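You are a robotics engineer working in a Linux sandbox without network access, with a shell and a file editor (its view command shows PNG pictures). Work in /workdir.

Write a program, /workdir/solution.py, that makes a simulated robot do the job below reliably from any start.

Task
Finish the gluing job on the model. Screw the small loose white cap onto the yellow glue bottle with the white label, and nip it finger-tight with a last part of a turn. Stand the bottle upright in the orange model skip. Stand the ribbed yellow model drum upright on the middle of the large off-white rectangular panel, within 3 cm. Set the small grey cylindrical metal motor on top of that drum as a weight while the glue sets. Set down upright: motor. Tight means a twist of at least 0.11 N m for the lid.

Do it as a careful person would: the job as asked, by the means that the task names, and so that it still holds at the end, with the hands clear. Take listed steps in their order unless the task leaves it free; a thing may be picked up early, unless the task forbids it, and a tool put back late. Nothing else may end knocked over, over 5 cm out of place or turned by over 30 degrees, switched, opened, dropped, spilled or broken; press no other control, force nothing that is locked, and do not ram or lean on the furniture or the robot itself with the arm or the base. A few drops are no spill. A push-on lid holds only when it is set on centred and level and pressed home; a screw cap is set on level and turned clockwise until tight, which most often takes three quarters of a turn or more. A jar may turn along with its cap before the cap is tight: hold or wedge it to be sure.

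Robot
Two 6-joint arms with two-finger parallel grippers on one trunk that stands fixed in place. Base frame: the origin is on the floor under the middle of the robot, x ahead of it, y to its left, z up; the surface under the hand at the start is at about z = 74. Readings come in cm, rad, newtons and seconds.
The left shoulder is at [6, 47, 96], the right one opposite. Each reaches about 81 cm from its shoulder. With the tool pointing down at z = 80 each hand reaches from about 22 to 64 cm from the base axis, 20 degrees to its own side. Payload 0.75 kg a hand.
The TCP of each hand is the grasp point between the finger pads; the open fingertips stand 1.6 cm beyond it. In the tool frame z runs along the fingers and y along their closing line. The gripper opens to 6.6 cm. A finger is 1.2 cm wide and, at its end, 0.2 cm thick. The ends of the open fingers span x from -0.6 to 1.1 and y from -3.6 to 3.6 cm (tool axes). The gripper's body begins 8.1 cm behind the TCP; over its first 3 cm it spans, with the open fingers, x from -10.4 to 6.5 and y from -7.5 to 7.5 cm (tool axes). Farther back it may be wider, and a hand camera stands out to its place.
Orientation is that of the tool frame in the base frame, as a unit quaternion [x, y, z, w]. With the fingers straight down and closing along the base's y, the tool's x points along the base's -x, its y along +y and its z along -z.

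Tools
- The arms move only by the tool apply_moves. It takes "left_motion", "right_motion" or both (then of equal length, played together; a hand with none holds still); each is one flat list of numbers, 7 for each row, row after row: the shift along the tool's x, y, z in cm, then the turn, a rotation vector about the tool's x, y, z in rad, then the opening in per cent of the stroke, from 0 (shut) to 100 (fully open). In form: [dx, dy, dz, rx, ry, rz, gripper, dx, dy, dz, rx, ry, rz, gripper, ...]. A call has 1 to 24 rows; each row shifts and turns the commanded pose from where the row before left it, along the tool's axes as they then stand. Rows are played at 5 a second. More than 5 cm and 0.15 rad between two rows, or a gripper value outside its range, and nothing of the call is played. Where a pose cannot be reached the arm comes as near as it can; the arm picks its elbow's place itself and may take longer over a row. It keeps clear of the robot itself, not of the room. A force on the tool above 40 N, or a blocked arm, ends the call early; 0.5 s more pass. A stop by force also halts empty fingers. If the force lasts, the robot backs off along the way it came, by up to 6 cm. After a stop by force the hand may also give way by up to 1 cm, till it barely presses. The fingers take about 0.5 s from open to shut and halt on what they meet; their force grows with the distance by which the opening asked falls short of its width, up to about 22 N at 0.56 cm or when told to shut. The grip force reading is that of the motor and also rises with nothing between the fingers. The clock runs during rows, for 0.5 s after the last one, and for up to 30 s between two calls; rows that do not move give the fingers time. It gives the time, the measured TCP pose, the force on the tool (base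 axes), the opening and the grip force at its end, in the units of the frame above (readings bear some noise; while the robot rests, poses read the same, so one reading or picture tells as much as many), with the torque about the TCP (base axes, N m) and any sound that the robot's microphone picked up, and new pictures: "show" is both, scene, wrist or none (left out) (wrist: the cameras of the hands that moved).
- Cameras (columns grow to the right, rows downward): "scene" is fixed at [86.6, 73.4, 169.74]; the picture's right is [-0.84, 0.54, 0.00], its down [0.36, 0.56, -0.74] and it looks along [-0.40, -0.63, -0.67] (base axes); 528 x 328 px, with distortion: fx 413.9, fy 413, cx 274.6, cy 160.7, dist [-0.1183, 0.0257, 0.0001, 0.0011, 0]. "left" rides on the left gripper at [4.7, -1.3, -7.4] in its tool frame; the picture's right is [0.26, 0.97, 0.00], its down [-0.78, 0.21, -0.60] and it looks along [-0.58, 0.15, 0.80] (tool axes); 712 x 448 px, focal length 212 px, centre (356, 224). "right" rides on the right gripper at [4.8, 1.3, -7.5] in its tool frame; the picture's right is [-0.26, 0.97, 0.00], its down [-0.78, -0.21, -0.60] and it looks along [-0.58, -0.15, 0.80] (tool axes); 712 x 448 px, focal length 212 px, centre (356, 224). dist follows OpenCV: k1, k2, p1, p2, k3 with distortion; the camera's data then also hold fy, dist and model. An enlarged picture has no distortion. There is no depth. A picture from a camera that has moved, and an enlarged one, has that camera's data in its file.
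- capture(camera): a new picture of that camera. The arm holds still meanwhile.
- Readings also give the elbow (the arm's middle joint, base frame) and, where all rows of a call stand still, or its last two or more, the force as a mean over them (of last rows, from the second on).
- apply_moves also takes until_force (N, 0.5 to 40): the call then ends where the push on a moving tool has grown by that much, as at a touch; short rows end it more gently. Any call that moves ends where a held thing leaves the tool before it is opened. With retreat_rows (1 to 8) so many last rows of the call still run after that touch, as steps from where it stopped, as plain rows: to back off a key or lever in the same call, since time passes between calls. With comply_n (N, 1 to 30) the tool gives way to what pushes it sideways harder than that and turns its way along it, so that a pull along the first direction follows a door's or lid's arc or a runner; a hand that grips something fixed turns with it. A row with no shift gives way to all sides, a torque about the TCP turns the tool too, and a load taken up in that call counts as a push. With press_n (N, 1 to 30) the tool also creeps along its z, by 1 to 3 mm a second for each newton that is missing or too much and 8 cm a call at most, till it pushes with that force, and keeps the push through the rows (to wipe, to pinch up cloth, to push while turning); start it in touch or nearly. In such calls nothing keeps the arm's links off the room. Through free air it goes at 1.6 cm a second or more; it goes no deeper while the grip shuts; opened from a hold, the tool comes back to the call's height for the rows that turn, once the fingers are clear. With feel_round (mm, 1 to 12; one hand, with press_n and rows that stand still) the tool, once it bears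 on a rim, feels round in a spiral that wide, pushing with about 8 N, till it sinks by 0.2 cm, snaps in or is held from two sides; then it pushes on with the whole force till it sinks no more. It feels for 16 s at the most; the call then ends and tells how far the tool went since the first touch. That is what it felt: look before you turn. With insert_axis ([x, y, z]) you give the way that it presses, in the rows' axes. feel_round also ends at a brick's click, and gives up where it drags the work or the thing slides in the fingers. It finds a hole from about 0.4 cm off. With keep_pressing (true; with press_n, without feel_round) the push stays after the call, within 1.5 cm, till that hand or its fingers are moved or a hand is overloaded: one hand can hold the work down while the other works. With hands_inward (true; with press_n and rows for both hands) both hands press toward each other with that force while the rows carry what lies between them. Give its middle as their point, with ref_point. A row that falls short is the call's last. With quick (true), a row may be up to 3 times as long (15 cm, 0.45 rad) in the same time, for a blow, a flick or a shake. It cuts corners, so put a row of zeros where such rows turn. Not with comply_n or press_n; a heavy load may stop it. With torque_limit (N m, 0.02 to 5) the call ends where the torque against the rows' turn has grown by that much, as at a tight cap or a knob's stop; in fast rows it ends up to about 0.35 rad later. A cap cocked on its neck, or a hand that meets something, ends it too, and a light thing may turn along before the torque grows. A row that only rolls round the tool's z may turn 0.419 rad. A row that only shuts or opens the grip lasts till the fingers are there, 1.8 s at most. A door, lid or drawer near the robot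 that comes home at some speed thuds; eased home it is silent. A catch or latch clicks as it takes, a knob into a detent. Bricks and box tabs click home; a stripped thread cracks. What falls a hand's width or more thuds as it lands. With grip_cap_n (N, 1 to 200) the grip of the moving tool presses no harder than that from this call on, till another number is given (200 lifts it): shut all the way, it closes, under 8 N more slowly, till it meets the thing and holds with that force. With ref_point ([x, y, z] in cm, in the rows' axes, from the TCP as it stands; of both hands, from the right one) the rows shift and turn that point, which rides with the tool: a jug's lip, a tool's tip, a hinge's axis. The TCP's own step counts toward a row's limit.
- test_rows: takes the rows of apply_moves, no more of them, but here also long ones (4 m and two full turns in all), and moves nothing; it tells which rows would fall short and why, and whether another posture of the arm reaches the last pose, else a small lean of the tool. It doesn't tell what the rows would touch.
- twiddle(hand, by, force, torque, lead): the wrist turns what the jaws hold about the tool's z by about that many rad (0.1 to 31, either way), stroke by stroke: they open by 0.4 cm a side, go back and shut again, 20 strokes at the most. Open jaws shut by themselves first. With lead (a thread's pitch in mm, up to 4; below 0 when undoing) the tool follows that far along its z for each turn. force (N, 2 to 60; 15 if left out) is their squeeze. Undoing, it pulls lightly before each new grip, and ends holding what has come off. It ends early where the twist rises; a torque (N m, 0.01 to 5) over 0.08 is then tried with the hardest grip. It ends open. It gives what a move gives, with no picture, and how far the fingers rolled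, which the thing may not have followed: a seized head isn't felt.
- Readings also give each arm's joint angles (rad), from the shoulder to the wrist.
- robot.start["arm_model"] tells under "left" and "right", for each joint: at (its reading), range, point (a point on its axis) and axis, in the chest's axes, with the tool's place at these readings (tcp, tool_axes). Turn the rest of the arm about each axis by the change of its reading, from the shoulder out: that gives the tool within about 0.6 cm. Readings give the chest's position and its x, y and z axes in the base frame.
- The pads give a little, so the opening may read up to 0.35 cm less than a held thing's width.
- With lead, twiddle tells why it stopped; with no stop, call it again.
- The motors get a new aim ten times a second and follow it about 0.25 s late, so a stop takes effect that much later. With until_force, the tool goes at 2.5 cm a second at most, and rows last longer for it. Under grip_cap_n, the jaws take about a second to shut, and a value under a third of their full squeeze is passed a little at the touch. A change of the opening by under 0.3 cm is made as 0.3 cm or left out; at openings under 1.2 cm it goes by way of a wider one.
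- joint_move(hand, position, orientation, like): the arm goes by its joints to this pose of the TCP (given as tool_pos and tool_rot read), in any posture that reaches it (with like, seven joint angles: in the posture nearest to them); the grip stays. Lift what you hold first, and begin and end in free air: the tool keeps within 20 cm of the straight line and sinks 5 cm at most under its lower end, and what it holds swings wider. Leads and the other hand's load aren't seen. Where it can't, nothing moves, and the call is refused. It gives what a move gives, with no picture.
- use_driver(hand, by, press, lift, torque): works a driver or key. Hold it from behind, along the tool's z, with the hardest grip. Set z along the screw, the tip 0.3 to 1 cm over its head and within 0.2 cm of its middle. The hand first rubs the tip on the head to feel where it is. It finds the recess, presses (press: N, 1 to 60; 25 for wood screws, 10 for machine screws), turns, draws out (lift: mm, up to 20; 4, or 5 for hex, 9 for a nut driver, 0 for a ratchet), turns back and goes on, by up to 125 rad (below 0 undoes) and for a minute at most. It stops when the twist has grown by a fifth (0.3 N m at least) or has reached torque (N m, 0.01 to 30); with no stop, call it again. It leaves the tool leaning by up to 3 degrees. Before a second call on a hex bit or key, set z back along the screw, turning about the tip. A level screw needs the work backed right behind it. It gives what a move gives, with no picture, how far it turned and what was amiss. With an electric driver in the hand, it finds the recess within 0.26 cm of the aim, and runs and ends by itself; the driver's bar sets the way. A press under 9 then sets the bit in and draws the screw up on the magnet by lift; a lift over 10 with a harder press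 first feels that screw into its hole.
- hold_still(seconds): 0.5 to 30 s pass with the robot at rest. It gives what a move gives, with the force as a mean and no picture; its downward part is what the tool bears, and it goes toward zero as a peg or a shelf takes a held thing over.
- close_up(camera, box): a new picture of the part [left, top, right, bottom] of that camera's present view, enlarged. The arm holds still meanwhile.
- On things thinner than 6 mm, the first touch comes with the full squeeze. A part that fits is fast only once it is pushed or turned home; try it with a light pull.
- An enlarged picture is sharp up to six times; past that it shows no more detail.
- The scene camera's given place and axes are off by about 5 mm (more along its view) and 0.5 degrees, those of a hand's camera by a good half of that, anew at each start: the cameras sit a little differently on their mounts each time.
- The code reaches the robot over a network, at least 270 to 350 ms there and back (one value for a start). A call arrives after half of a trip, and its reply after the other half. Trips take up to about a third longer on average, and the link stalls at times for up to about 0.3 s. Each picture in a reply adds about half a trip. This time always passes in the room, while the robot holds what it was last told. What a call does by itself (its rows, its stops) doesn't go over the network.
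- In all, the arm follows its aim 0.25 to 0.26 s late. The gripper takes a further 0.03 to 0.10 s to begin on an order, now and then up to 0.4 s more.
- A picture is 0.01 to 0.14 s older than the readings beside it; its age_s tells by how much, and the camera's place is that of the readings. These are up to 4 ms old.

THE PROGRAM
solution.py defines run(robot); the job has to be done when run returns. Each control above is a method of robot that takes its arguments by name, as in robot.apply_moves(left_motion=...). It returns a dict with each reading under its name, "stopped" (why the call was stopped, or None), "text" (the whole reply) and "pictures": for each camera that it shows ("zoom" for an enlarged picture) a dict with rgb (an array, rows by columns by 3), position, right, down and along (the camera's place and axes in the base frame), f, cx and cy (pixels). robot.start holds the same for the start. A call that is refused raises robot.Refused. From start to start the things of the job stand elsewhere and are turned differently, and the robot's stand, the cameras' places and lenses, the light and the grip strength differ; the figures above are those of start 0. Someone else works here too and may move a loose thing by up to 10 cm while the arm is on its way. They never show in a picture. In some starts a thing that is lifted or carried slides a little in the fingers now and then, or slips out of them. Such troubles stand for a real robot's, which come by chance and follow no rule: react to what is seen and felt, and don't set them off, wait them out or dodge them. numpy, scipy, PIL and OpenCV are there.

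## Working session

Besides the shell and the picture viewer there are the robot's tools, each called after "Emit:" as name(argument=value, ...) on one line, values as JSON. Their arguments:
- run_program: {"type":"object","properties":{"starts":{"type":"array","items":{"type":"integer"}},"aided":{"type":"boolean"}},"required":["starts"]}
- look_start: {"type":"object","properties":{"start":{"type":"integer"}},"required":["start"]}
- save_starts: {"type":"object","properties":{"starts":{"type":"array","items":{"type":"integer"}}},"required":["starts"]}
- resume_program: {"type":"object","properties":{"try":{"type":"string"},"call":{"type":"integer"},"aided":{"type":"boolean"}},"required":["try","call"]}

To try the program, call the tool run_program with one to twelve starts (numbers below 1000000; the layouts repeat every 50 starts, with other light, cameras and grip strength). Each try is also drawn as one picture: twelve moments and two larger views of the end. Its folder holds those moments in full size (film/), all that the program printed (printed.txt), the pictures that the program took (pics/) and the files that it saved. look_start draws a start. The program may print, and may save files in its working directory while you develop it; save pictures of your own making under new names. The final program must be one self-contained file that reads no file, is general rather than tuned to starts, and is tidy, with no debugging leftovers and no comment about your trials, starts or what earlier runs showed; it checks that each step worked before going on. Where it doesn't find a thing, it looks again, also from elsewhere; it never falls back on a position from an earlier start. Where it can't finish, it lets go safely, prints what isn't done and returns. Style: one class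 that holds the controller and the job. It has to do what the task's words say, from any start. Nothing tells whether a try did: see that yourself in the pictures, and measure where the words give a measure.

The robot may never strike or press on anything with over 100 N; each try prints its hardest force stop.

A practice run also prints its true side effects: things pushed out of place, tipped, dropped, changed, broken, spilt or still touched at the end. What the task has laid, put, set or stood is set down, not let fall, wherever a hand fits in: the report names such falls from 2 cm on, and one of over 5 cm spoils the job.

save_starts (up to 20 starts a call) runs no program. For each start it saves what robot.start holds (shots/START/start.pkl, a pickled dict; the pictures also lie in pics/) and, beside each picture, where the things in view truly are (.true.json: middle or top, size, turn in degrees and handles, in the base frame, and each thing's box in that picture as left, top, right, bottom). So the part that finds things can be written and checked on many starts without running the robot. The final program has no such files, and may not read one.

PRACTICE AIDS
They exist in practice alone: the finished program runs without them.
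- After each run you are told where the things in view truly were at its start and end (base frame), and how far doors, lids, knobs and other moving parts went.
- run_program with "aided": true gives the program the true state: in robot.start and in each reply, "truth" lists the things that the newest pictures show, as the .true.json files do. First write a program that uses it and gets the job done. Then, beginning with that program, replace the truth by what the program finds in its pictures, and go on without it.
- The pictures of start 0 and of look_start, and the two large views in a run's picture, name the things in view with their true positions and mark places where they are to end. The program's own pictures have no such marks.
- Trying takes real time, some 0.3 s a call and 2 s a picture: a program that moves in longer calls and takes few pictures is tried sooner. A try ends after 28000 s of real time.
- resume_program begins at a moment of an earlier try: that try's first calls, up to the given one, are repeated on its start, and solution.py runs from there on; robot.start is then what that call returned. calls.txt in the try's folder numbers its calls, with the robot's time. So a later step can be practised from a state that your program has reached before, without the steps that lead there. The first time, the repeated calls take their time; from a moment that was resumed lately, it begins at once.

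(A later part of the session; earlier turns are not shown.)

Emit:
run_program(starts=[2,4,11,12,14,16,19,20,30,31,32,39], aided=true)

```text
start 2: the program ran to its end; ended at 24 s after 20 calls; force stops 0; side effects: none; picture: runs/008_start2/film.png
truly, at the start (base frame, cm): glue bottle middle [42.5, -12.6, 78.9], turned 86.0 degrees; model skip middle [53.0, -19.5, 76.3], turned 0.0 degrees; yellow model drum middle [26.7, -9.9, 77.1], turned -1.0 degrees; spare floor panel middle [29.2, 17.5, 74.4], turned -56.0 degrees; drive motor middle [25.5, 0.5, 76.8], turned -162.0 degrees; lid middle [44.0, 2.0, 74.8], turned -90.0 degrees; stray screw middle [48.0, 15.5, 74.2], turned -35.0 degrees; stray screw middle [48.2, -25.7, 74.2], turned -106.0 degrees; paint brush middle [61.4, 9.1, 74.5], turned 5.0 degrees; model timber middle [58.5, -33.8, 74.7], turned -85.0 degrees; model timber middle [61.0, -27.5, 74.7], turned -104.0 degrees; yellow duster middle [62.3, -4.4, 74.0], its own corners [[52.3, 6.0, 74.1], [51.7, -13.8, 74.1], [71.6, -14.4, 74.2], [72.2, 5.3, 74.1]], 100% lying open; paint stirrer middle [64.1, 13.4, 74.4], turned -10.0 degrees; cup of nuts middle [65.5, -18.5, 77.0], turned -90.0 degrees; spare wheel middle [52.0, -44.5, 75.1], turned -90.0 degrees; model timber middle [60.0, -36.0, 74.7], turned -86.0 degrees
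truly, at the end (base frame, cm): glue bottle middle [42.5, -12.6, 78.9], turned 86.0 degrees; model skip middle [53.0, -19.5, 76.3], turned 0.0 degrees; yellow model drum middle [26.7, -9.9, 77.1], turned -1.0 degrees; spare floor panel middle [29.2, 17.5, 74.4], turned -56.0 degrees; drive motor middle [25.5, 0.5, 76.8], turned -162.0 degrees; stray screw middle [46.4, 34.3, 74.2], turned -111.0 degrees; near cab door middle [22.5, -74.5, 89.9], turned to 0.0 degrees (shut 0.0, open 80.0); spare wheel middle [52.0, -44.5, 75.1], turned -90.0 degrees; loading ramp middle [52.0, 47.7, 74.6], turned -90.0 degrees; far cab door middle [39.9, -74.5, 89.9], turned to 0.0 degrees (shut 0.0, open 80.0); green battery middle [53.0, -55.0, 75.0], turned -86.0 degrees; stray screw middle [48.0, 15.5, 74.2], turned -35.0 degrees; model timber middle [58.5, -33.8, 74.7], turned -85.0 degrees; model timber middle [60.0, -36.0, 74.7], turned -86.0 degrees
truly, parts that move: near cab door turns from 0 (shut) to 80 (open) degrees: 0 at the start, 0 to 0 on the way, 0 at the end; far cab door turns from 0 (shut) to 80 (open) degrees: 0 at the start, 0 to 0 on the way, 0 at the end

start 4: the program ran to its end; ended at 22 s after 20 calls; force stops 0; side effects: none; picture: runs/008_start4/film.png
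truly, at the start (base frame, cm): glue bottle middle [44.5, -6.7, 78.9], turned -143.0 degrees; model skip middle [58.0, -14.5, 76.3], turned 0.0 degrees; yellow model drum middle [34.2, -14.2, 77.1], turned -84.0 degrees; spare floor panel middle [35.8, 13.9, 74.4], turned 0.0 degrees; drive motor middle [29.8, 3.0, 76.8], turned -176.0 degrees; lid middle [49.0, 7.0, 74.8], turned -90.0 degrees; spare wheel middle [57.0, -39.5, 75.1], turned -90.0 degrees; model timber middle [63.5, -28.8, 74.7], turned -85.0 degrees; model timber middle [66.0, -22.5, 74.7], turned -104.0 degrees; model timber middle [65.0, -31.0, 74.7], turned -86.0 degrees; cup of nuts middle [70.5, -13.5, 77.0], turned -90.0 degrees; stray screw middle [53.0, 20.5, 74.2], turned -35.0 degrees
truly, at the end (base frame, cm): glue bottle middle [44.5, -6.7, 78.9], turned -143.0 degrees; model skip middle [58.0, -14.5, 76.3], turned 0.0 degrees; yellow model drum middle [34.2, -14.2, 77.1], turned -84.0 degrees; spare floor panel middle [35.8, 13.9, 74.4], turned 0.0 degrees; drive motor middle [29.8, 3.0, 76.8], turned -176.0 degrees; near cab door middle [27.5, -69.5, 89.9], turned to 0.0 degrees (shut 0.0, open 80.0); stray screw middle [51.4, 39.3, 74.2], turned -111.0 degrees; far cab door middle [44.9, -69.5, 89.9], turned to 0.0 degrees (shut 0.0, open 80.0); spare wheel middle [57.0, -39.5, 75.1], turned -90.0 degrees; truck front wheels middle [36.2, -71.5, 78.3], turned to -0.0 degrees (shut 0.0, open 360.0); model truck middle [36.2, -90.7, 88.5], turned -90.0 degrees; stray screw middle [53.0, 20.5, 74.2], turned -35.0 degrees; green battery middle [58.0, -50.0, 75.0], turned -86.0 degrees
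truly, parts that move: near cab door turns from 0 (shut) to 80 (open) degrees: 0 at the start, 0 to 0 on the way, 0 at the end; far cab door turns from 0 (shut) to 80 (open) degrees: 0 at the start, 0 to 0 on the way, 0 at the end; truck front wheels turns from 0 (shut) to 360 (open) degrees: -0 at the start, -0 to -0 on the way, -0 at the end

start 11: the program ran to its end; ended at 23 s after 20 calls; force stops 0; side effects: none; picture: runs/008_start11/film.png
truly, at the start (base frame, cm): glue bottle middle [46.8, -15.1, 78.9], turned -157.0 degrees; model skip middle [58.0, -19.5, 76.3], turned 0.0 degrees; yellow model drum middle [39.8, -7.6, 77.1], turned 97.0 degrees; spare floor panel middle [35.7, 14.5, 74.4], turned -144.0 degrees; drive motor middle [44.4, -1.4, 76.8], turned 77.0 degrees; lid middle [49.0, 2.0, 74.8], turned -90.0 degrees; stray screw middle [54.1, -38.1, 74.2], turned 20.0 degrees; paint brush middle [66.4, 9.1, 74.5], turned 5.0 degrees; spare wheel middle [57.0, -44.5, 75.1], turned -90.0 degrees; model timber middle [63.5, -33.8, 74.7], turned -85.0 degrees
truly, at the end (base frame, cm): glue bottle middle [46.8, -15.1, 78.9], turned -157.0 degrees; model skip middle [58.0, -19.5, 76.3], turned 0.0 degrees; yellow model drum middle [39.8, -7.6, 77.1], turned 97.0 degrees; spare floor panel middle [35.7, 14.5, 74.4], turned -144.0 degrees; drive motor middle [44.4, -1.4, 76.8], turned 77.0 degrees; near cab door middle [27.5, -74.5, 89.9], turned to 0.0 degrees (shut 0.0, open 80.0); stray screw middle [51.4, 34.3, 74.2], turned -111.0 degrees; spare wheel middle [57.0, -44.5, 75.1], turned -90.0 degrees; far cab door middle [44.9, -74.5, 89.9], turned to 0.0 degrees (shut 0.0, open 80.0); loading ramp middle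 [57.0, 47.7, 74.6], turned -90.0 degrees
truly, parts that move: drill switch turns from 0 (shut) to 24 (open) degrees: -0 at the start, -0 to -0 on the way, -0 at the end; far cab door turns from 0 (shut) to 80 (open) degrees: 0 at the start, 0 to 0 on the way, 0 at the end; near cab door turns from 0 (shut) to 80 (open) degrees: 0 at the start, 0 to 0 on the way, 0 at the end

start 12: the program ran to its end; ended at 24 s after 20 calls; force stops 0; side effects: none; picture: runs/008_start12/film.png
truly, at the start (base frame, cm): glue bottle middle [47.6, -3.4, 78.9], turned -141.0 degrees; model skip middle [58.0, -19.5, 76.3], turned 0.0 degrees; yellow model drum middle [30.1, -8.6, 77.1], turned 131.0 degrees; spare floor panel middle [35.9, 11.8, 74.4], turned -168.0 degrees; drive motor middle [36.8, -7.2, 76.8], turned 2.0 degrees; lid middle [49.0, 2.0, 74.8], turned -90.0 degrees
truly, at the end (base frame, cm): glue bottle middle [47.6, -3.4, 78.9], turned -141.0 degrees; model skip middle [58.0, -19.5, 76.3], turned 0.0 degrees; yellow model drum middle [30.1, -8.6, 77.1], turned 131.0 degrees; spare floor panel middle [35.9, 11.8, 74.4], turned -168.0 degrees; drive motor middle [36.8, -7.2, 76.8], turned 2.0 degrees; near cab door middle [27.5, -74.5, 89.9], turned to 0.0 degrees (shut 0.0, open 80.0); stray screw middle [51.4, 34.3, 74.2], turned -111.0 degrees; spare wheel middle [57.0, -44.5, 75.1], turned -90.0 degrees; far cab door middle [44.9, -74.5, 89.9], turned to 0.0 degrees (shut 0.0, open 80.0); loading ramp middle [57.0, 47.7, 74.6], turned -90.0 degrees
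truly, parts that move: near cab door turns from 0 (shut) to 80 (open) degrees: 0 at the start, 0 to 0 on the way, 0 at the end; far cab door turns from 0 (shut) to 80 (open) degrees: 0 at the start, 0 to 0 on the way, 0 at the end

start 14: the program ran to its end; ended at 23 s after 20 calls; force stops 0; side effects: none; picture: runs/008_start14/film.png
truly, at the start (base frame, cm): glue bottle middle [52.9, -19.4, 78.9], turned 22.0 degrees; model skip middle [63.0, -24.5, 76.3], turned 0.0 degrees; yellow model drum middle [41.1, -31.5, 77.1], turned 58.0 degrees; spare floor panel middle [47.5, 11.1, 74.4], turned -4.0 degrees; drive motor middle [44.3, -4.2, 76.8], turned 130.0 degrees; lid middle [54.0, -3.0, 74.8], turned -90.0 degrees; paint brush middle [71.4, 4.1, 74.5], turned 5.0 degrees
truly, at the end (base frame, cm): glue bottle middle [52.9, -19.4, 78.9], turned 22.0 degrees; model skip middle [63.0, -24.5, 76.3], turned 0.0 degrees; yellow model drum middle [41.1, -31.5, 77.1], turned 58.0 degrees; spare floor panel middle [47.5, 11.1, 74.4], turned -4.0 degrees; drive motor middle [44.3, -4.2, 76.8], turned 130.0 degrees; stray screw middle [56.4, 29.3, 74.2], turned -111.0 degrees; near cab door middle [32.5, -79.5, 89.9], turned to 0.0 degrees (shut 0.0, open 80.0)
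truly, parts that move: drill switch turns from 0 (shut) to 24 (open) degrees: -0 at the start, -0 to -0 on the way, -0 at the end; near cab door turns from 0 (shut) to 80 (open) degrees: 0 at the start, 0 to 0 on the way, 0 at the end

start 16: the program ran to its end; ended at 23 s after 20 calls; force stops 0; side effects: none; picture: runs/008_start16/film.png
truly, at the start (base frame, cm): glue bottle middle [48.1, 1.8, 78.9], turned 157.0 degrees; model skip middle [50.5, -10.0, 76.3], turned -77.0 degrees; yellow model drum middle [33.9, -14.2, 77.1], turned -34.0 degrees; spare floor panel middle [37.9, 27.0, 74.4], turned 5.0 degrees; drive motor middle [40.9, -1.3, 76.8], turned 149.0 degrees; lid middle [49.0, 7.0, 74.8], turned -90.0 degrees; paint brush middle [66.4, 14.1, 74.5], turned 5.0 degrees; yellow duster middle [67.3, 0.6, 74.0], its own corners [[57.3, 11.0, 74.1], [56.7, -8.8, 74.1], [76.6, -9.4, 74.2], [77.2, 10.3, 74.1]], 100% lying open; paint stirrer middle [69.1, 18.4, 74.4], turned -10.0 degrees
truly, at the end (base frame, cm): glue bottle middle [48.1, 1.8, 78.9], turned 157.0 degrees; model skip middle [50.5, -10.0, 76.3], turned -77.0 degrees; yellow model drum middle [33.9, -14.2, 77.1], turned -34.0 degrees; spare floor panel middle [37.9, 27.0, 74.4], turned 5.0 degrees; drive motor middle [40.9, -1.3, 76.8], turned 149.0 degrees; near cab door middle [27.5, -69.5, 89.9], turned to 0.0 degrees (shut 0.0, open 80.0); stray screw middle [51.4, 39.3, 74.2], turned -111.0 degrees; far cab door middle [44.9, -69.5, 89.9], turned to 0.0 degrees (shut 0.0, open 80.0); spare wheel middle [57.0, -39.5, 75.1], turned -90.0 degrees; truck front wheels middle [36.2, -71.5, 78.3], turned to -0.0 degrees (shut 0.0, open 360.0); model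 truck middle [36.2, -90.7, 88.5], turned -90.0 degrees; stray screw middle [53.0, 20.5, 74.2], turned -35.0 degrees; green battery middle [58.0, -50.0, 75.0], turned -86.0 degrees
truly, parts that move: near cab door turns from 0 (shut) to 80 (open) degrees: 0 at the start, 0 to 0 on the way, 0 at the end; far cab door turns from 0 (shut) to 80 (open) degrees: 0 at the start, 0 to 0 on the way, 0 at the end; truck front wheels turns from 0 (shut) to 360 (open) degrees: -0 at the start, -0 to -0 on the way, -0 at the end

start 19: the program ran to its end; ended at 24 s after 20 calls; force stops 0; side effects: none; picture: runs/008_start19/film.png
truly, at the start (base frame, cm): glue bottle middle [41.1, -1.5, 78.9], turned 161.0 degrees; model skip middle [51.7, -11.7, 76.3], turned 96.0 degrees; yellow model drum middle [31.1, -6.3, 77.1], turned -159.0 degrees; spare floor panel middle [39.1, 28.6, 74.4], turned -25.0 degrees; drive motor middle [28.3, 13.4, 76.8], turned 136.0 degrees; lid middle [49.0, 7.0, 74.8], turned -90.0 degrees; model timber middle [66.0, -22.5, 74.7], turned -104.0 degrees; model timber middle [63.5, -28.8, 74.7], turned -85.0 degrees; paint brush middle [66.4, 14.1, 74.5], turned 5.0 degrees; cup of nuts middle [70.5, -13.5, 77.0], turned -90.0 degrees; yellow duster middle [67.3, 0.6, 74.0], its own corners [[57.3, 11.0, 74.1], [56.7, -8.8, 74.1], [76.6, -9.4, 74.2], [77.2, 10.3, 74.1]], 100% lying open; spare wheel middle [57.0, -39.5, 75.1], turned -90.0 degrees; model timber middle [65.0, -31.0, 74.7], turned -86.0 degrees; paint stirrer middle [69.1, 18.4, 74.4], turned -10.0 degrees
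truly, at the end (base frame, cm): glue bottle middle [41.1, -1.5, 78.9], turned 161.0 degrees; model skip middle [51.7, -11.7, 76.3], turned 96.0 degrees; spare floor panel middle [39.1, 28.6, 74.4], turned -25.0 degrees; drive motor middle [28.3, 13.4, 76.8], turned 136.0 degrees; near cab door middle [27.5, -69.5, 89.9], turned to 0.0 degrees (shut 0.0, open 80.0); stray screw middle [51.4, 39.3, 74.2], turned -111.0 degrees; far cab door middle [44.9, -69.5, 89.9], turned to 0.0 degrees (shut 0.0, open 80.0); truck front wheels middle [36.2, -71.5, 78.3], turned to -0.0 degrees (shut 0.0, open 360.0); spare wheel middle [57.0, -39.5, 75.1], turned -90.0 degrees; model truck middle [36.2, -90.7, 88.5], turned -90.0 degrees; stray screw middle [53.0, 20.5, 74.2], turned -35.0 degrees
truly, parts that move: near cab door turns from 0 (shut) to 80 (open) degrees: 0 at the start, 0 to 0 on the way, 0 at the end; far cab door turns from 0 (shut) to 80 (open) degrees: 0 at the start, 0 to 0 on the way, 0 at the end; truck front wheels turns from 0 (shut) to 360 (open) degrees: -0 at the start, -0 to -0 on the way, -0 at the end

start 20: the program ran to its end; ended at 24 s after 20 calls; force stops 0; side effects: none; picture: runs/008_start20/film.png
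truly, at the start (base frame, cm): glue bottle middle [31.0, -14.0, 78.9], turned -82.0 degrees; model skip middle [53.0, -24.5, 76.3], turned 0.0 degrees; yellow model drum middle [42.3, -17.2, 77.1], turned -128.0 degrees; spare floor panel middle [28.3, 12.4, 74.4], turned 11.0 degrees; drive motor middle [30.9, -5.6, 76.8], turned -28.0 degrees; lid middle [44.0, -3.0, 74.8], turned -90.0 degrees
truly, at the end (base frame, cm): glue bottle middle [31.0, -14.0, 78.9], turned -82.0 degrees; model skip middle [53.0, -24.5, 76.3], turned 0.0 degrees; yellow model drum middle [42.3, -17.2, 77.1], turned -128.0 degrees; spare floor panel middle [28.3, 12.4, 74.4], turned 11.0 degrees; drive motor middle [30.9, -5.6, 76.8], turned -28.0 degrees; stray screw middle [46.4, 29.3, 74.2], turned -111.0 degrees; loading ramp middle [52.0, 42.7, 74.6], turned -90.0 degrees; spare wheel middle [52.0, -49.5, 75.1], turned -90.0 degrees; near cab door middle [22.5, -79.5, 89.9], turned to 0.0 degrees (shut 0.0, open 80.0); model timber middle [58.5, -38.8, 74.7], turned -85.0 degrees
truly, parts that move: drill switch turns from 0 (shut) to 24 (open) degrees: -0 at the start, -0 to -0 on the way, -0 at the end; near cab door turns from 0 (shut) to 80 (open) degrees: 0 at the start, 0 to 0 on the way, 0 at the end

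start 30: the program ran to its end; ended at 23 s after 20 calls; force stops 0; side effects: none; picture: runs/008_start30/film.png
truly, at the start (base frame, cm): glue bottle middle [51.0, -10.4, 78.9], turned -16.0 degrees; model skip middle [63.0, -19.5, 76.3], turned 0.0 degrees; yellow model drum middle [42.7, -10.0, 77.1], turned -168.0 degrees; spare floor panel middle [49.3, 15.8, 74.4], turned 77.0 degrees; drive motor middle [33.7, 7.2, 76.8], turned 178.0 degrees; lid middle [54.0, 2.0, 74.8], turned -90.0 degrees
truly, at the end (base frame, cm): glue bottle middle [51.0, -10.4, 78.9], turned -16.0 degrees; model skip middle [63.0, -19.5, 76.3], turned 0.0 degrees; yellow model drum middle [42.7, -10.0, 77.1], turned -168.0 degrees; spare floor panel middle [49.3, 15.8, 74.4], turned 77.0 degrees; drive motor middle [33.7, 7.2, 76.8], turned 178.0 degrees; near cab door middle [32.5, -74.5, 89.9], turned to 0.0 degrees (shut 0.0, open 80.0); stray screw middle [56.4, 34.3, 74.2], turned -111.0 degrees
truly, parts that move: near cab door turns from 0 (shut) to 80 (open) degrees: 0 at the start, 0 to 0 on the way, 0 at the end

start 31: the program ran to its end; ended at 23 s after 20 calls; force stops 0; side effects: none; picture: runs/008_start31/film.png
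truly, at the start (base frame, cm): glue bottle middle [35.8, 4.0, 78.9], turned -101.0 degrees; model skip middle [53.0, -14.5, 76.3], turned 0.0 degrees; yellow model drum middle [45.3, -4.3, 77.1], turned 157.0 degrees; spare floor panel middle [35.6, 26.1, 74.4], turned -48.0 degrees; drive motor middle [34.8, -2.0, 76.8], turned 96.0 degrees; lid middle [44.0, 7.0, 74.8], turned -90.0 degrees; paint brush middle [61.4, 14.1, 74.5], turned 5.0 degrees
truly, at the end (base frame, cm): glue bottle middle [35.8, 4.0, 78.9], turned -101.0 degrees; model skip middle [53.0, -14.5, 76.3], turned 0.0 degrees; yellow model drum middle [45.3, -4.3, 77.1], turned 157.0 degrees; spare floor panel middle [35.6, 26.1, 74.4], turned -48.0 degrees; drive motor middle [34.8, -2.0, 76.8], turned 96.0 degrees; near cab door middle [22.5, -69.5, 89.9], turned to 0.0 degrees (shut 0.0, open 80.0); stray screw middle [46.4, 39.3, 74.2], turned -111.0 degrees; far cab door middle [39.9, -69.5, 89.9], turned to 0.0 degrees (shut 0.0, open 80.0); spare wheel middle [52.0, -39.5, 75.1], turned -90.0 degrees; stray screw middle [48.0, 20.5, 74.2], turned -35.0 degrees; green battery middle [53.0, -50.0, 75.0], turned -86.0 degrees; truck front wheels middle [31.2, -71.5, 78.3], turned to -0.0 degrees (shut 0.0, open 360.0); model truck middle [31.2, -90.7, 88.5], turned -90.0 degrees; loading ramp middle [52.0, 52.7, 74.6], turned -90.0 degrees; model timber middle [58.5, -28.8, 74.7], turned -85.0 degrees
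truly, parts that move: near cab door turns from 0 (shut) to 80 (open) degrees: 0 at the start, 0 to 0 on the way, 0 at the end; far cab door turns from 0 (shut) to 80 (open) degrees: 0 at the start, 0 to 0 on the way, 0 at the end; truck front wheels turns from 0 (shut) to 360 (open) degrees: -0 at the start, -0 to -0 on the way, -0 at the end

start 32: the program ran to its end; ended at 23 s after 20 calls; force stops 0; side effects: none; picture: runs/008_start32/film.png
truly, at the start (base frame, cm): glue bottle middle [44.2, -7.8, 78.9], turned -9.0 degrees; model skip middle [58.0, -19.5, 76.3], turned 0.0 degrees; yellow model drum middle [27.6, -13.1, 77.1], turned 118.0 degrees; spare floor panel middle [33.3, 16.1, 74.4], turned -147.0 degrees; drive motor middle [33.0, 2.2, 76.8], turned 111.0 degrees; lid middle [49.0, 2.0, 74.8], turned -90.0 degrees; model timber middle [63.5, -33.8, 74.7], turned -85.0 degrees; spare wheel middle [57.0, -44.5, 75.1], turned -90.0 degrees; model timber middle [66.0, -27.5, 74.7], turned -104.0 degrees
truly, at the end (base frame, cm): glue bottle middle [44.2, -7.8, 78.9], turned -9.0 degrees; model skip middle [58.0, -19.5, 76.3], turned 0.0 degrees; yellow model drum middle [27.6, -13.1, 77.1], turned 118.0 degrees; spare floor panel middle [33.3, 16.1, 74.4], turned -147.0 degrees; drive motor middle [33.0, 2.2, 76.8], turned 111.0 degrees; near cab door middle [27.5, -74.5, 89.9], turned to 0.0 degrees (shut 0.0, open 80.0); stray screw middle [51.4, 34.3, 74.2], turned -111.0 degrees; spare wheel middle [57.0, -44.5, 75.1], turned -90.0 degrees; far cab door middle [44.9, -74.5, 89.9], turned to 0.0 degrees (shut 0.0, open 80.0); loading ramp middle [57.0, 47.7, 74.6], turned -90.0 degrees
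truly, parts that move: near cab door turns from 0 (shut) to 80 (open) degrees: 0 at the start, 0 to 0 on the way, 0 at the end; far cab door turns from 0 (shut) to 80 (open) degrees: 0 at the start, 0 to 0 on the way, 0 at the end

start 39: the program ran to its end; ended at 24 s after 20 calls; force stops 0; side effects: none; picture: runs/008_start39/film.png
truly, at the start (base frame, cm): glue bottle middle [41.5, -6.7, 78.9], turned -96.0 degrees; model skip middle [58.0, -19.5, 76.3], turned 0.0 degrees; yellow model drum middle [44.3, -25.3, 77.1], turned 36.0 degrees; spare floor panel middle [39.7, 16.5, 74.4], turned -45.0 degrees; drive motor middle [27.7, -10.4, 76.8], turned 167.0 degrees; spare wheel middle [57.0, -44.5, 75.1], turned -90.0 degrees; model timber middle [63.5, -33.8, 74.7], turned -85.0 degrees; model timber middle [65.0, -36.0, 74.7], turned -86.0 degrees; lid middle [49.0, 2.0, 74.8], turned -90.0 degrees; model timber middle [66.0, -27.5, 74.7], turned -104.0 degrees; green battery middle [58.0, -55.0, 75.0], turned -86.0 degrees; model pallet middle [67.5, -45.5, 74.5], turned -99.0 degrees; cup of nuts middle [70.5, -18.5, 77.0], turned -90.0 degrees; stray screw middle [53.0, 15.5, 74.2], turned -35.0 degrees; blue model drum middle [79.5, -35.0, 77.1], turned -90.0 degrees; far cab door middle [44.9, -74.5, 89.9], turned to 0.0 degrees (shut 0.0, open 80.0)
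truly, at the end (base frame, cm): glue bottle middle [41.5, -6.7, 78.9], turned -96.0 degrees; model skip middle [58.0, -19.5, 76.3], turned 0.0 degrees; yellow model drum middle [44.3, -25.3, 77.1], turned 36.0 degrees; spare floor panel middle [39.7, 16.5, 74.4], turned -45.0 degrees; drive motor middle [27.7, -10.4, 76.8], turned 167.0 degrees; near cab door middle [27.5, -74.5, 89.9], turned to 0.0 degrees (shut 0.0, open 80.0); stray screw middle [51.4, 34.3, 74.2], turned -111.0 degrees; spare wheel middle [57.0, -44.5, 75.1], turned -90.0 degrees; far cab door middle [44.9, -74.5, 89.9], turned to 0.0 degrees (shut 0.0, open 80.0); loading ramp middle [57.0, 47.7, 74.6], turned -90.0 degrees
truly, parts that move: far cab door turns from 0 (shut) to 80 (open) degrees: 0 at the start, 0 to 0 on the way, 0 at the end; near cab door turns from 0 (shut) to 80 (open) degrees: 0 at the start, 0 to 0 on the way, 0 at the end
```

```bash
cd /workdir && cat build.sh && wc -l src/* && cat src/a_head.py src/b_arm.py
```

```text
cd /workdir; cat src/[a-z]_*.py > job.py
   79 src/a_head.py
  104 src/b_arm.py
  172 src/c_view.py
   97 src/g_ctrl.py
  452 total
"""Cap the glue bottle, stand it in the skip, and stack drum and motor on the panel.

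The readings of the hands are some degrees and millimetres off, so all work is done in the frame of
a map of the bench top: each hand picture is matched to the bench's texture, which gives the hand's
true pose, and the things are measured by fitting their outlines in those pictures.
Lengths are in cm, angles in rad.
"""
import itertools
import math
from types import SimpleNamespace

import cv2
import numpy as np
from scipy import ndimage
from scipy.optimize import least_squares, minimize
from scipy.spatial.transform import Rotation

BENCH_Z = 74.0
UP = np.array([0.0, 0.0, 1.0])
WORK_MIDDLE = np.array([42.0, 0.0, BENCH_Z])

# The map of the bench top: its corner, the side of a cell and the number of cells.
MAP_CORNER = np.array([16.0, -48.0])
MAP_CELL = 0.125
MAP_SHAPE = (480, 768)

# The arms. JOINT_PLAY is how far friction lets each joint trail its aim.
JOINTS = [0, 1, 3, 4, 5, 6]
JOINT_PLAY = np.array([0.0025, 0.017, 0.008, 0.004, 0.005, 0.003])
POSE_ERROR = np.array([0.03, 0.012, 0.012, 0.04, 0.04, 0.02, 0.6, 0.6, 0.4, 0.008, 0.008, 0.008])
STROKE = 6.6
FINGERTIP = 1.55

# Edges of a finger as the hand's camera sees them, with y counted outward from the pad's tip:
# two ends, and the stretch between them that is in view.
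PAD_EDGES = [((-0.1, 0.0, 1.55), (-2.47, 0.66, -4.97), 0.03, 0.95, 24),
             ((0.91, 0.0, 1.55), (-0.1, 0.0, 1.55), 0.15, 0.85, 8)]
NEAR_BACK_EDGE = ((0.91, 0.16, 1.55), (1.61, 2.31, -2.9), 0.05, 0.7, 16)
FAR_BACK_EDGE = ((0.91, 0.05, 1.55), (1.54, 2.77, -2.78), 0.05, 0.7, 16)
# Sections through a finger: z, x from and to, y from and to.
FINGER_SECTIONS = [(1.55, -0.1, 0.9, 0.0, 0.2), (-3.0, -1.8, 1.6, 0.45, 2.4), (-4.4, -2.4, 1.9, 0.6, 2.8),
                   (-5.4, -3.0, 2.4, 0.65, 3.0), (-7.0, -3.0, 2.2, 0.7, 2.9), (-8.1, -2.6, 2.0, 0.7, 2.9)]


def turn(vector):
    """The rotation matrix of a rotation vector."""
    angle = math.sqrt(float(np.dot(vector, vector)))
    if angle < 1e-12:
        return np.eye(3)
    x, y, z = np.asarray(vector) / angle
    cross = np.array([[0, -z, y], [z, 0, -x], [-y, x, 0]])
    return np.eye(3) + math.sin(angle) * cross + (1 - math.cos(angle)) * cross @ cross


def turn_vector(matrix):
    return Rotation.from_matrix(matrix).as_rotvec()


def norm(vectors):
    return np.linalg.norm(vectors, axis=-1)


def ramp(values, low, high):
    return np.clip((values - low) / (high - low), 0.0, 1.0)


def wrap(angle):
    return (angle + math.pi) % (2 * math.pi) - math.pi


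def on_bench(xy, height=0.0):
    xy = np.asarray(xy, float)[..., :2]
    return np.concatenate([xy, np.full(xy.shape[:-1] + (1,), BENCH_Z + height)], axis=-1)


def tool_axes(yaw, lean=0.0):
    """Fingers leaning from straight down toward the direction yaw, with a level closing line."""
    return turn([0, 0, yaw]) @ turn([0, -lean, 0]) @ np.diag([-1.0, 1.0, -1.0])


# ---------------------------------------------------------------------------------------------
# Arms

def make_arm(name, start):
    model = start["arm_model"][name]
    chest, chest_axes = np.array(start["chest position"]), np.array(start["chest axes"])
    axes = np.array(model["axis"])[JOINTS] @ chest_axes
    points = chest + np.array(model["point"])[JOINTS] @ chest_axes
    return SimpleNamespace(
        name=name, side=1 if name == "left" else -1,
        rest=np.array(model["at"])[JOINTS], limits=np.array(model["range"])[JOINTS],
        axes=axes / norm(axes)[:, None], points=points, shoulder=points[1],
        tcp=chest + np.array(model["tcp"]) @ chest_axes,
        tcp_axes=Rotation.from_matrix((np.array(model["tool_axes"]) @ chest_axes).T).as_matrix(),
        error=np.zeros(12), error_cov=np.diag(POSE_ERROR ** 2), seen_at=None,
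        q=None, play=np.zeros(6), opening=STROKE, width=STROKE, camera=None, camera_axes=None, held=None)


def read_pose(arm, q):
    """Position, axes and Jacobian of the tool as the motors would report them."""
    spin, shift, points, axes = np.eye(3), np.zeros(3), [], []
    for point, axis, angle in zip(arm.points, arm.axes, q - arm.rest):
        points.append(spin @ point + shift)
        axes.append(spin @ axis)
        step = turn(axis * angle)
        spin, shift = spin @ step, shift + spin @ (point - step @ point)
    position, axes = spin @ arm.tcp + shift, np.array(axes)
    return position, spin @ arm.tcp_axes, np.vstack([np.cross(axes, position - points).T, axes.T])


def true_pose(arm, q):
    """The same in the map's frame, with the estimated joint offsets and shift of the frame."""
    position, axes, jacobian = read_pose(arm, q + arm.error[:6])
    spin = turn(arm.error[9:])
    return WORK_MIDDLE + spin @ (position - WORK_MIDDLE) + arm.error[6:9], spin @ axes, jacobian


def solve_joints(arm, position, axes, q):
    """Joint angles near q for a true pose. The turn about the vertical gives way a little, so that
    a straight wrist need not spin round."""
    weights = np.array([10, 10, 10, 100, 100, 10.0])
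    calm = np.array([0, 0, 0, 1.5, 0, 0])
    q = q.copy()
    for _ in range(40):
        now, now_axes, jacobian = true_pose(arm, q)
        miss = np.r_[position - now, turn_vector(axes @ now_axes.T)] * weights
        jacobian = jacobian * weights[:, None]
        step = np.linalg.solve(jacobian.T @ jacobian + np.diag(calm ** 2 + 0.5), jacobian.T @ miss - calm ** 2 * q)
        q = np.clip(q + step / max(1.0, np.abs(step).max() / 0.25), *arm.limits.T)
        if np.abs(step).max() < 1e-4:
            break
    return q


def learn_pose(arm, view, view_cov):
    """Kalman update of the arm's error from the measured pose of its camera."""
    position = true_pose(arm, arm.q)[0]
    moved = 1.0 if arm.seen_at is None else min(1.0, 0.15 + norm(position - arm.seen_at) / 15)
    arm.error_cov = arm.error_cov + np.diag(np.r_[[0.003] * 6, [0.12] * 3, [0.001] * 3] ** 2) * moved
    arm.seen_at = position
    before = arm.error.copy()
    for _ in range(3):
        position, axes, jacobian = true_pose(arm, arm.q)
        lever = axes @ arm.camera
        slope = np.zeros((6, 12))
        slope[:3, :6] = jacobian[:3] + np.cross(jacobian[3:].T, lever).T
        slope[3:, :6] = jacobian[3:]
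        slope[:3, 6:9] = slope[3:, 9:] = np.eye(3)
        slope[:3, 9:] = np.cross(np.eye(3), position + lever - WORK_MIDDLE).T
        miss = np.r_[view.position - position - lever, turn_vector(view.axes @ (axes @ arm.camera_axes).T)]
        gain = arm.error_cov @ slope.T @ np.linalg.inv(slope @ arm.error_cov @ slope.T + view_cov)
        arm.error = before + gain @ (miss + slope @ (arm.error - before))
    arm.error_cov = (np.eye(12) - gain @ slope) @ arm.error_cov


def rows_along(arm, joint_path):
    """Rows that lead the joints along a path, each aimed ahead by its friction. Also gives the last aim."""
    q, play, rows = arm.q, arm.play, []
    position, axes, _ = read_pose(arm, q + play)
    for goal in joint_path:
        change = goal - q
        play = play + (JOINT_PLAY * np.sign(change) - play) * ramp(np.abs(change), 0.0003, 0.0015)
        q = goal
        new_position, new_axes, _ = read_pose(arm, q + play)
        shift, spin = new_position - position, turn_vector(axes.T @ new_axes)
        parts = int(max(norm(shift) / 4.8, norm(spin) / 0.145)) + 1
        for part in range(parts):
            rows.append([*(shift / parts) @ axes @ turn(spin * part / parts), *(spin / parts)])
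        position, axes = new_position, new_axes
    return rows, q + play


def eased(count):
    """Fractions of a way, from just after its start to its end, with gentle start and stop."""
    steps = np.minimum(np.minimum(np.arange(count) + 1, count - np.arange(count)), 3.0)
    return np.cumsum(steps) / steps.sum()


def finger_corners(width):
    """For each finger the corners of its sections, in the tool's frame."""
    return [np.array([[[x, side * (width / 2 + y), z] for x in (x0, x1) for y in (y0, y1)]
                      for z, x0, x1, y0, y1 in FINGER_SECTIONS]) for side in (-1, 1)]
```

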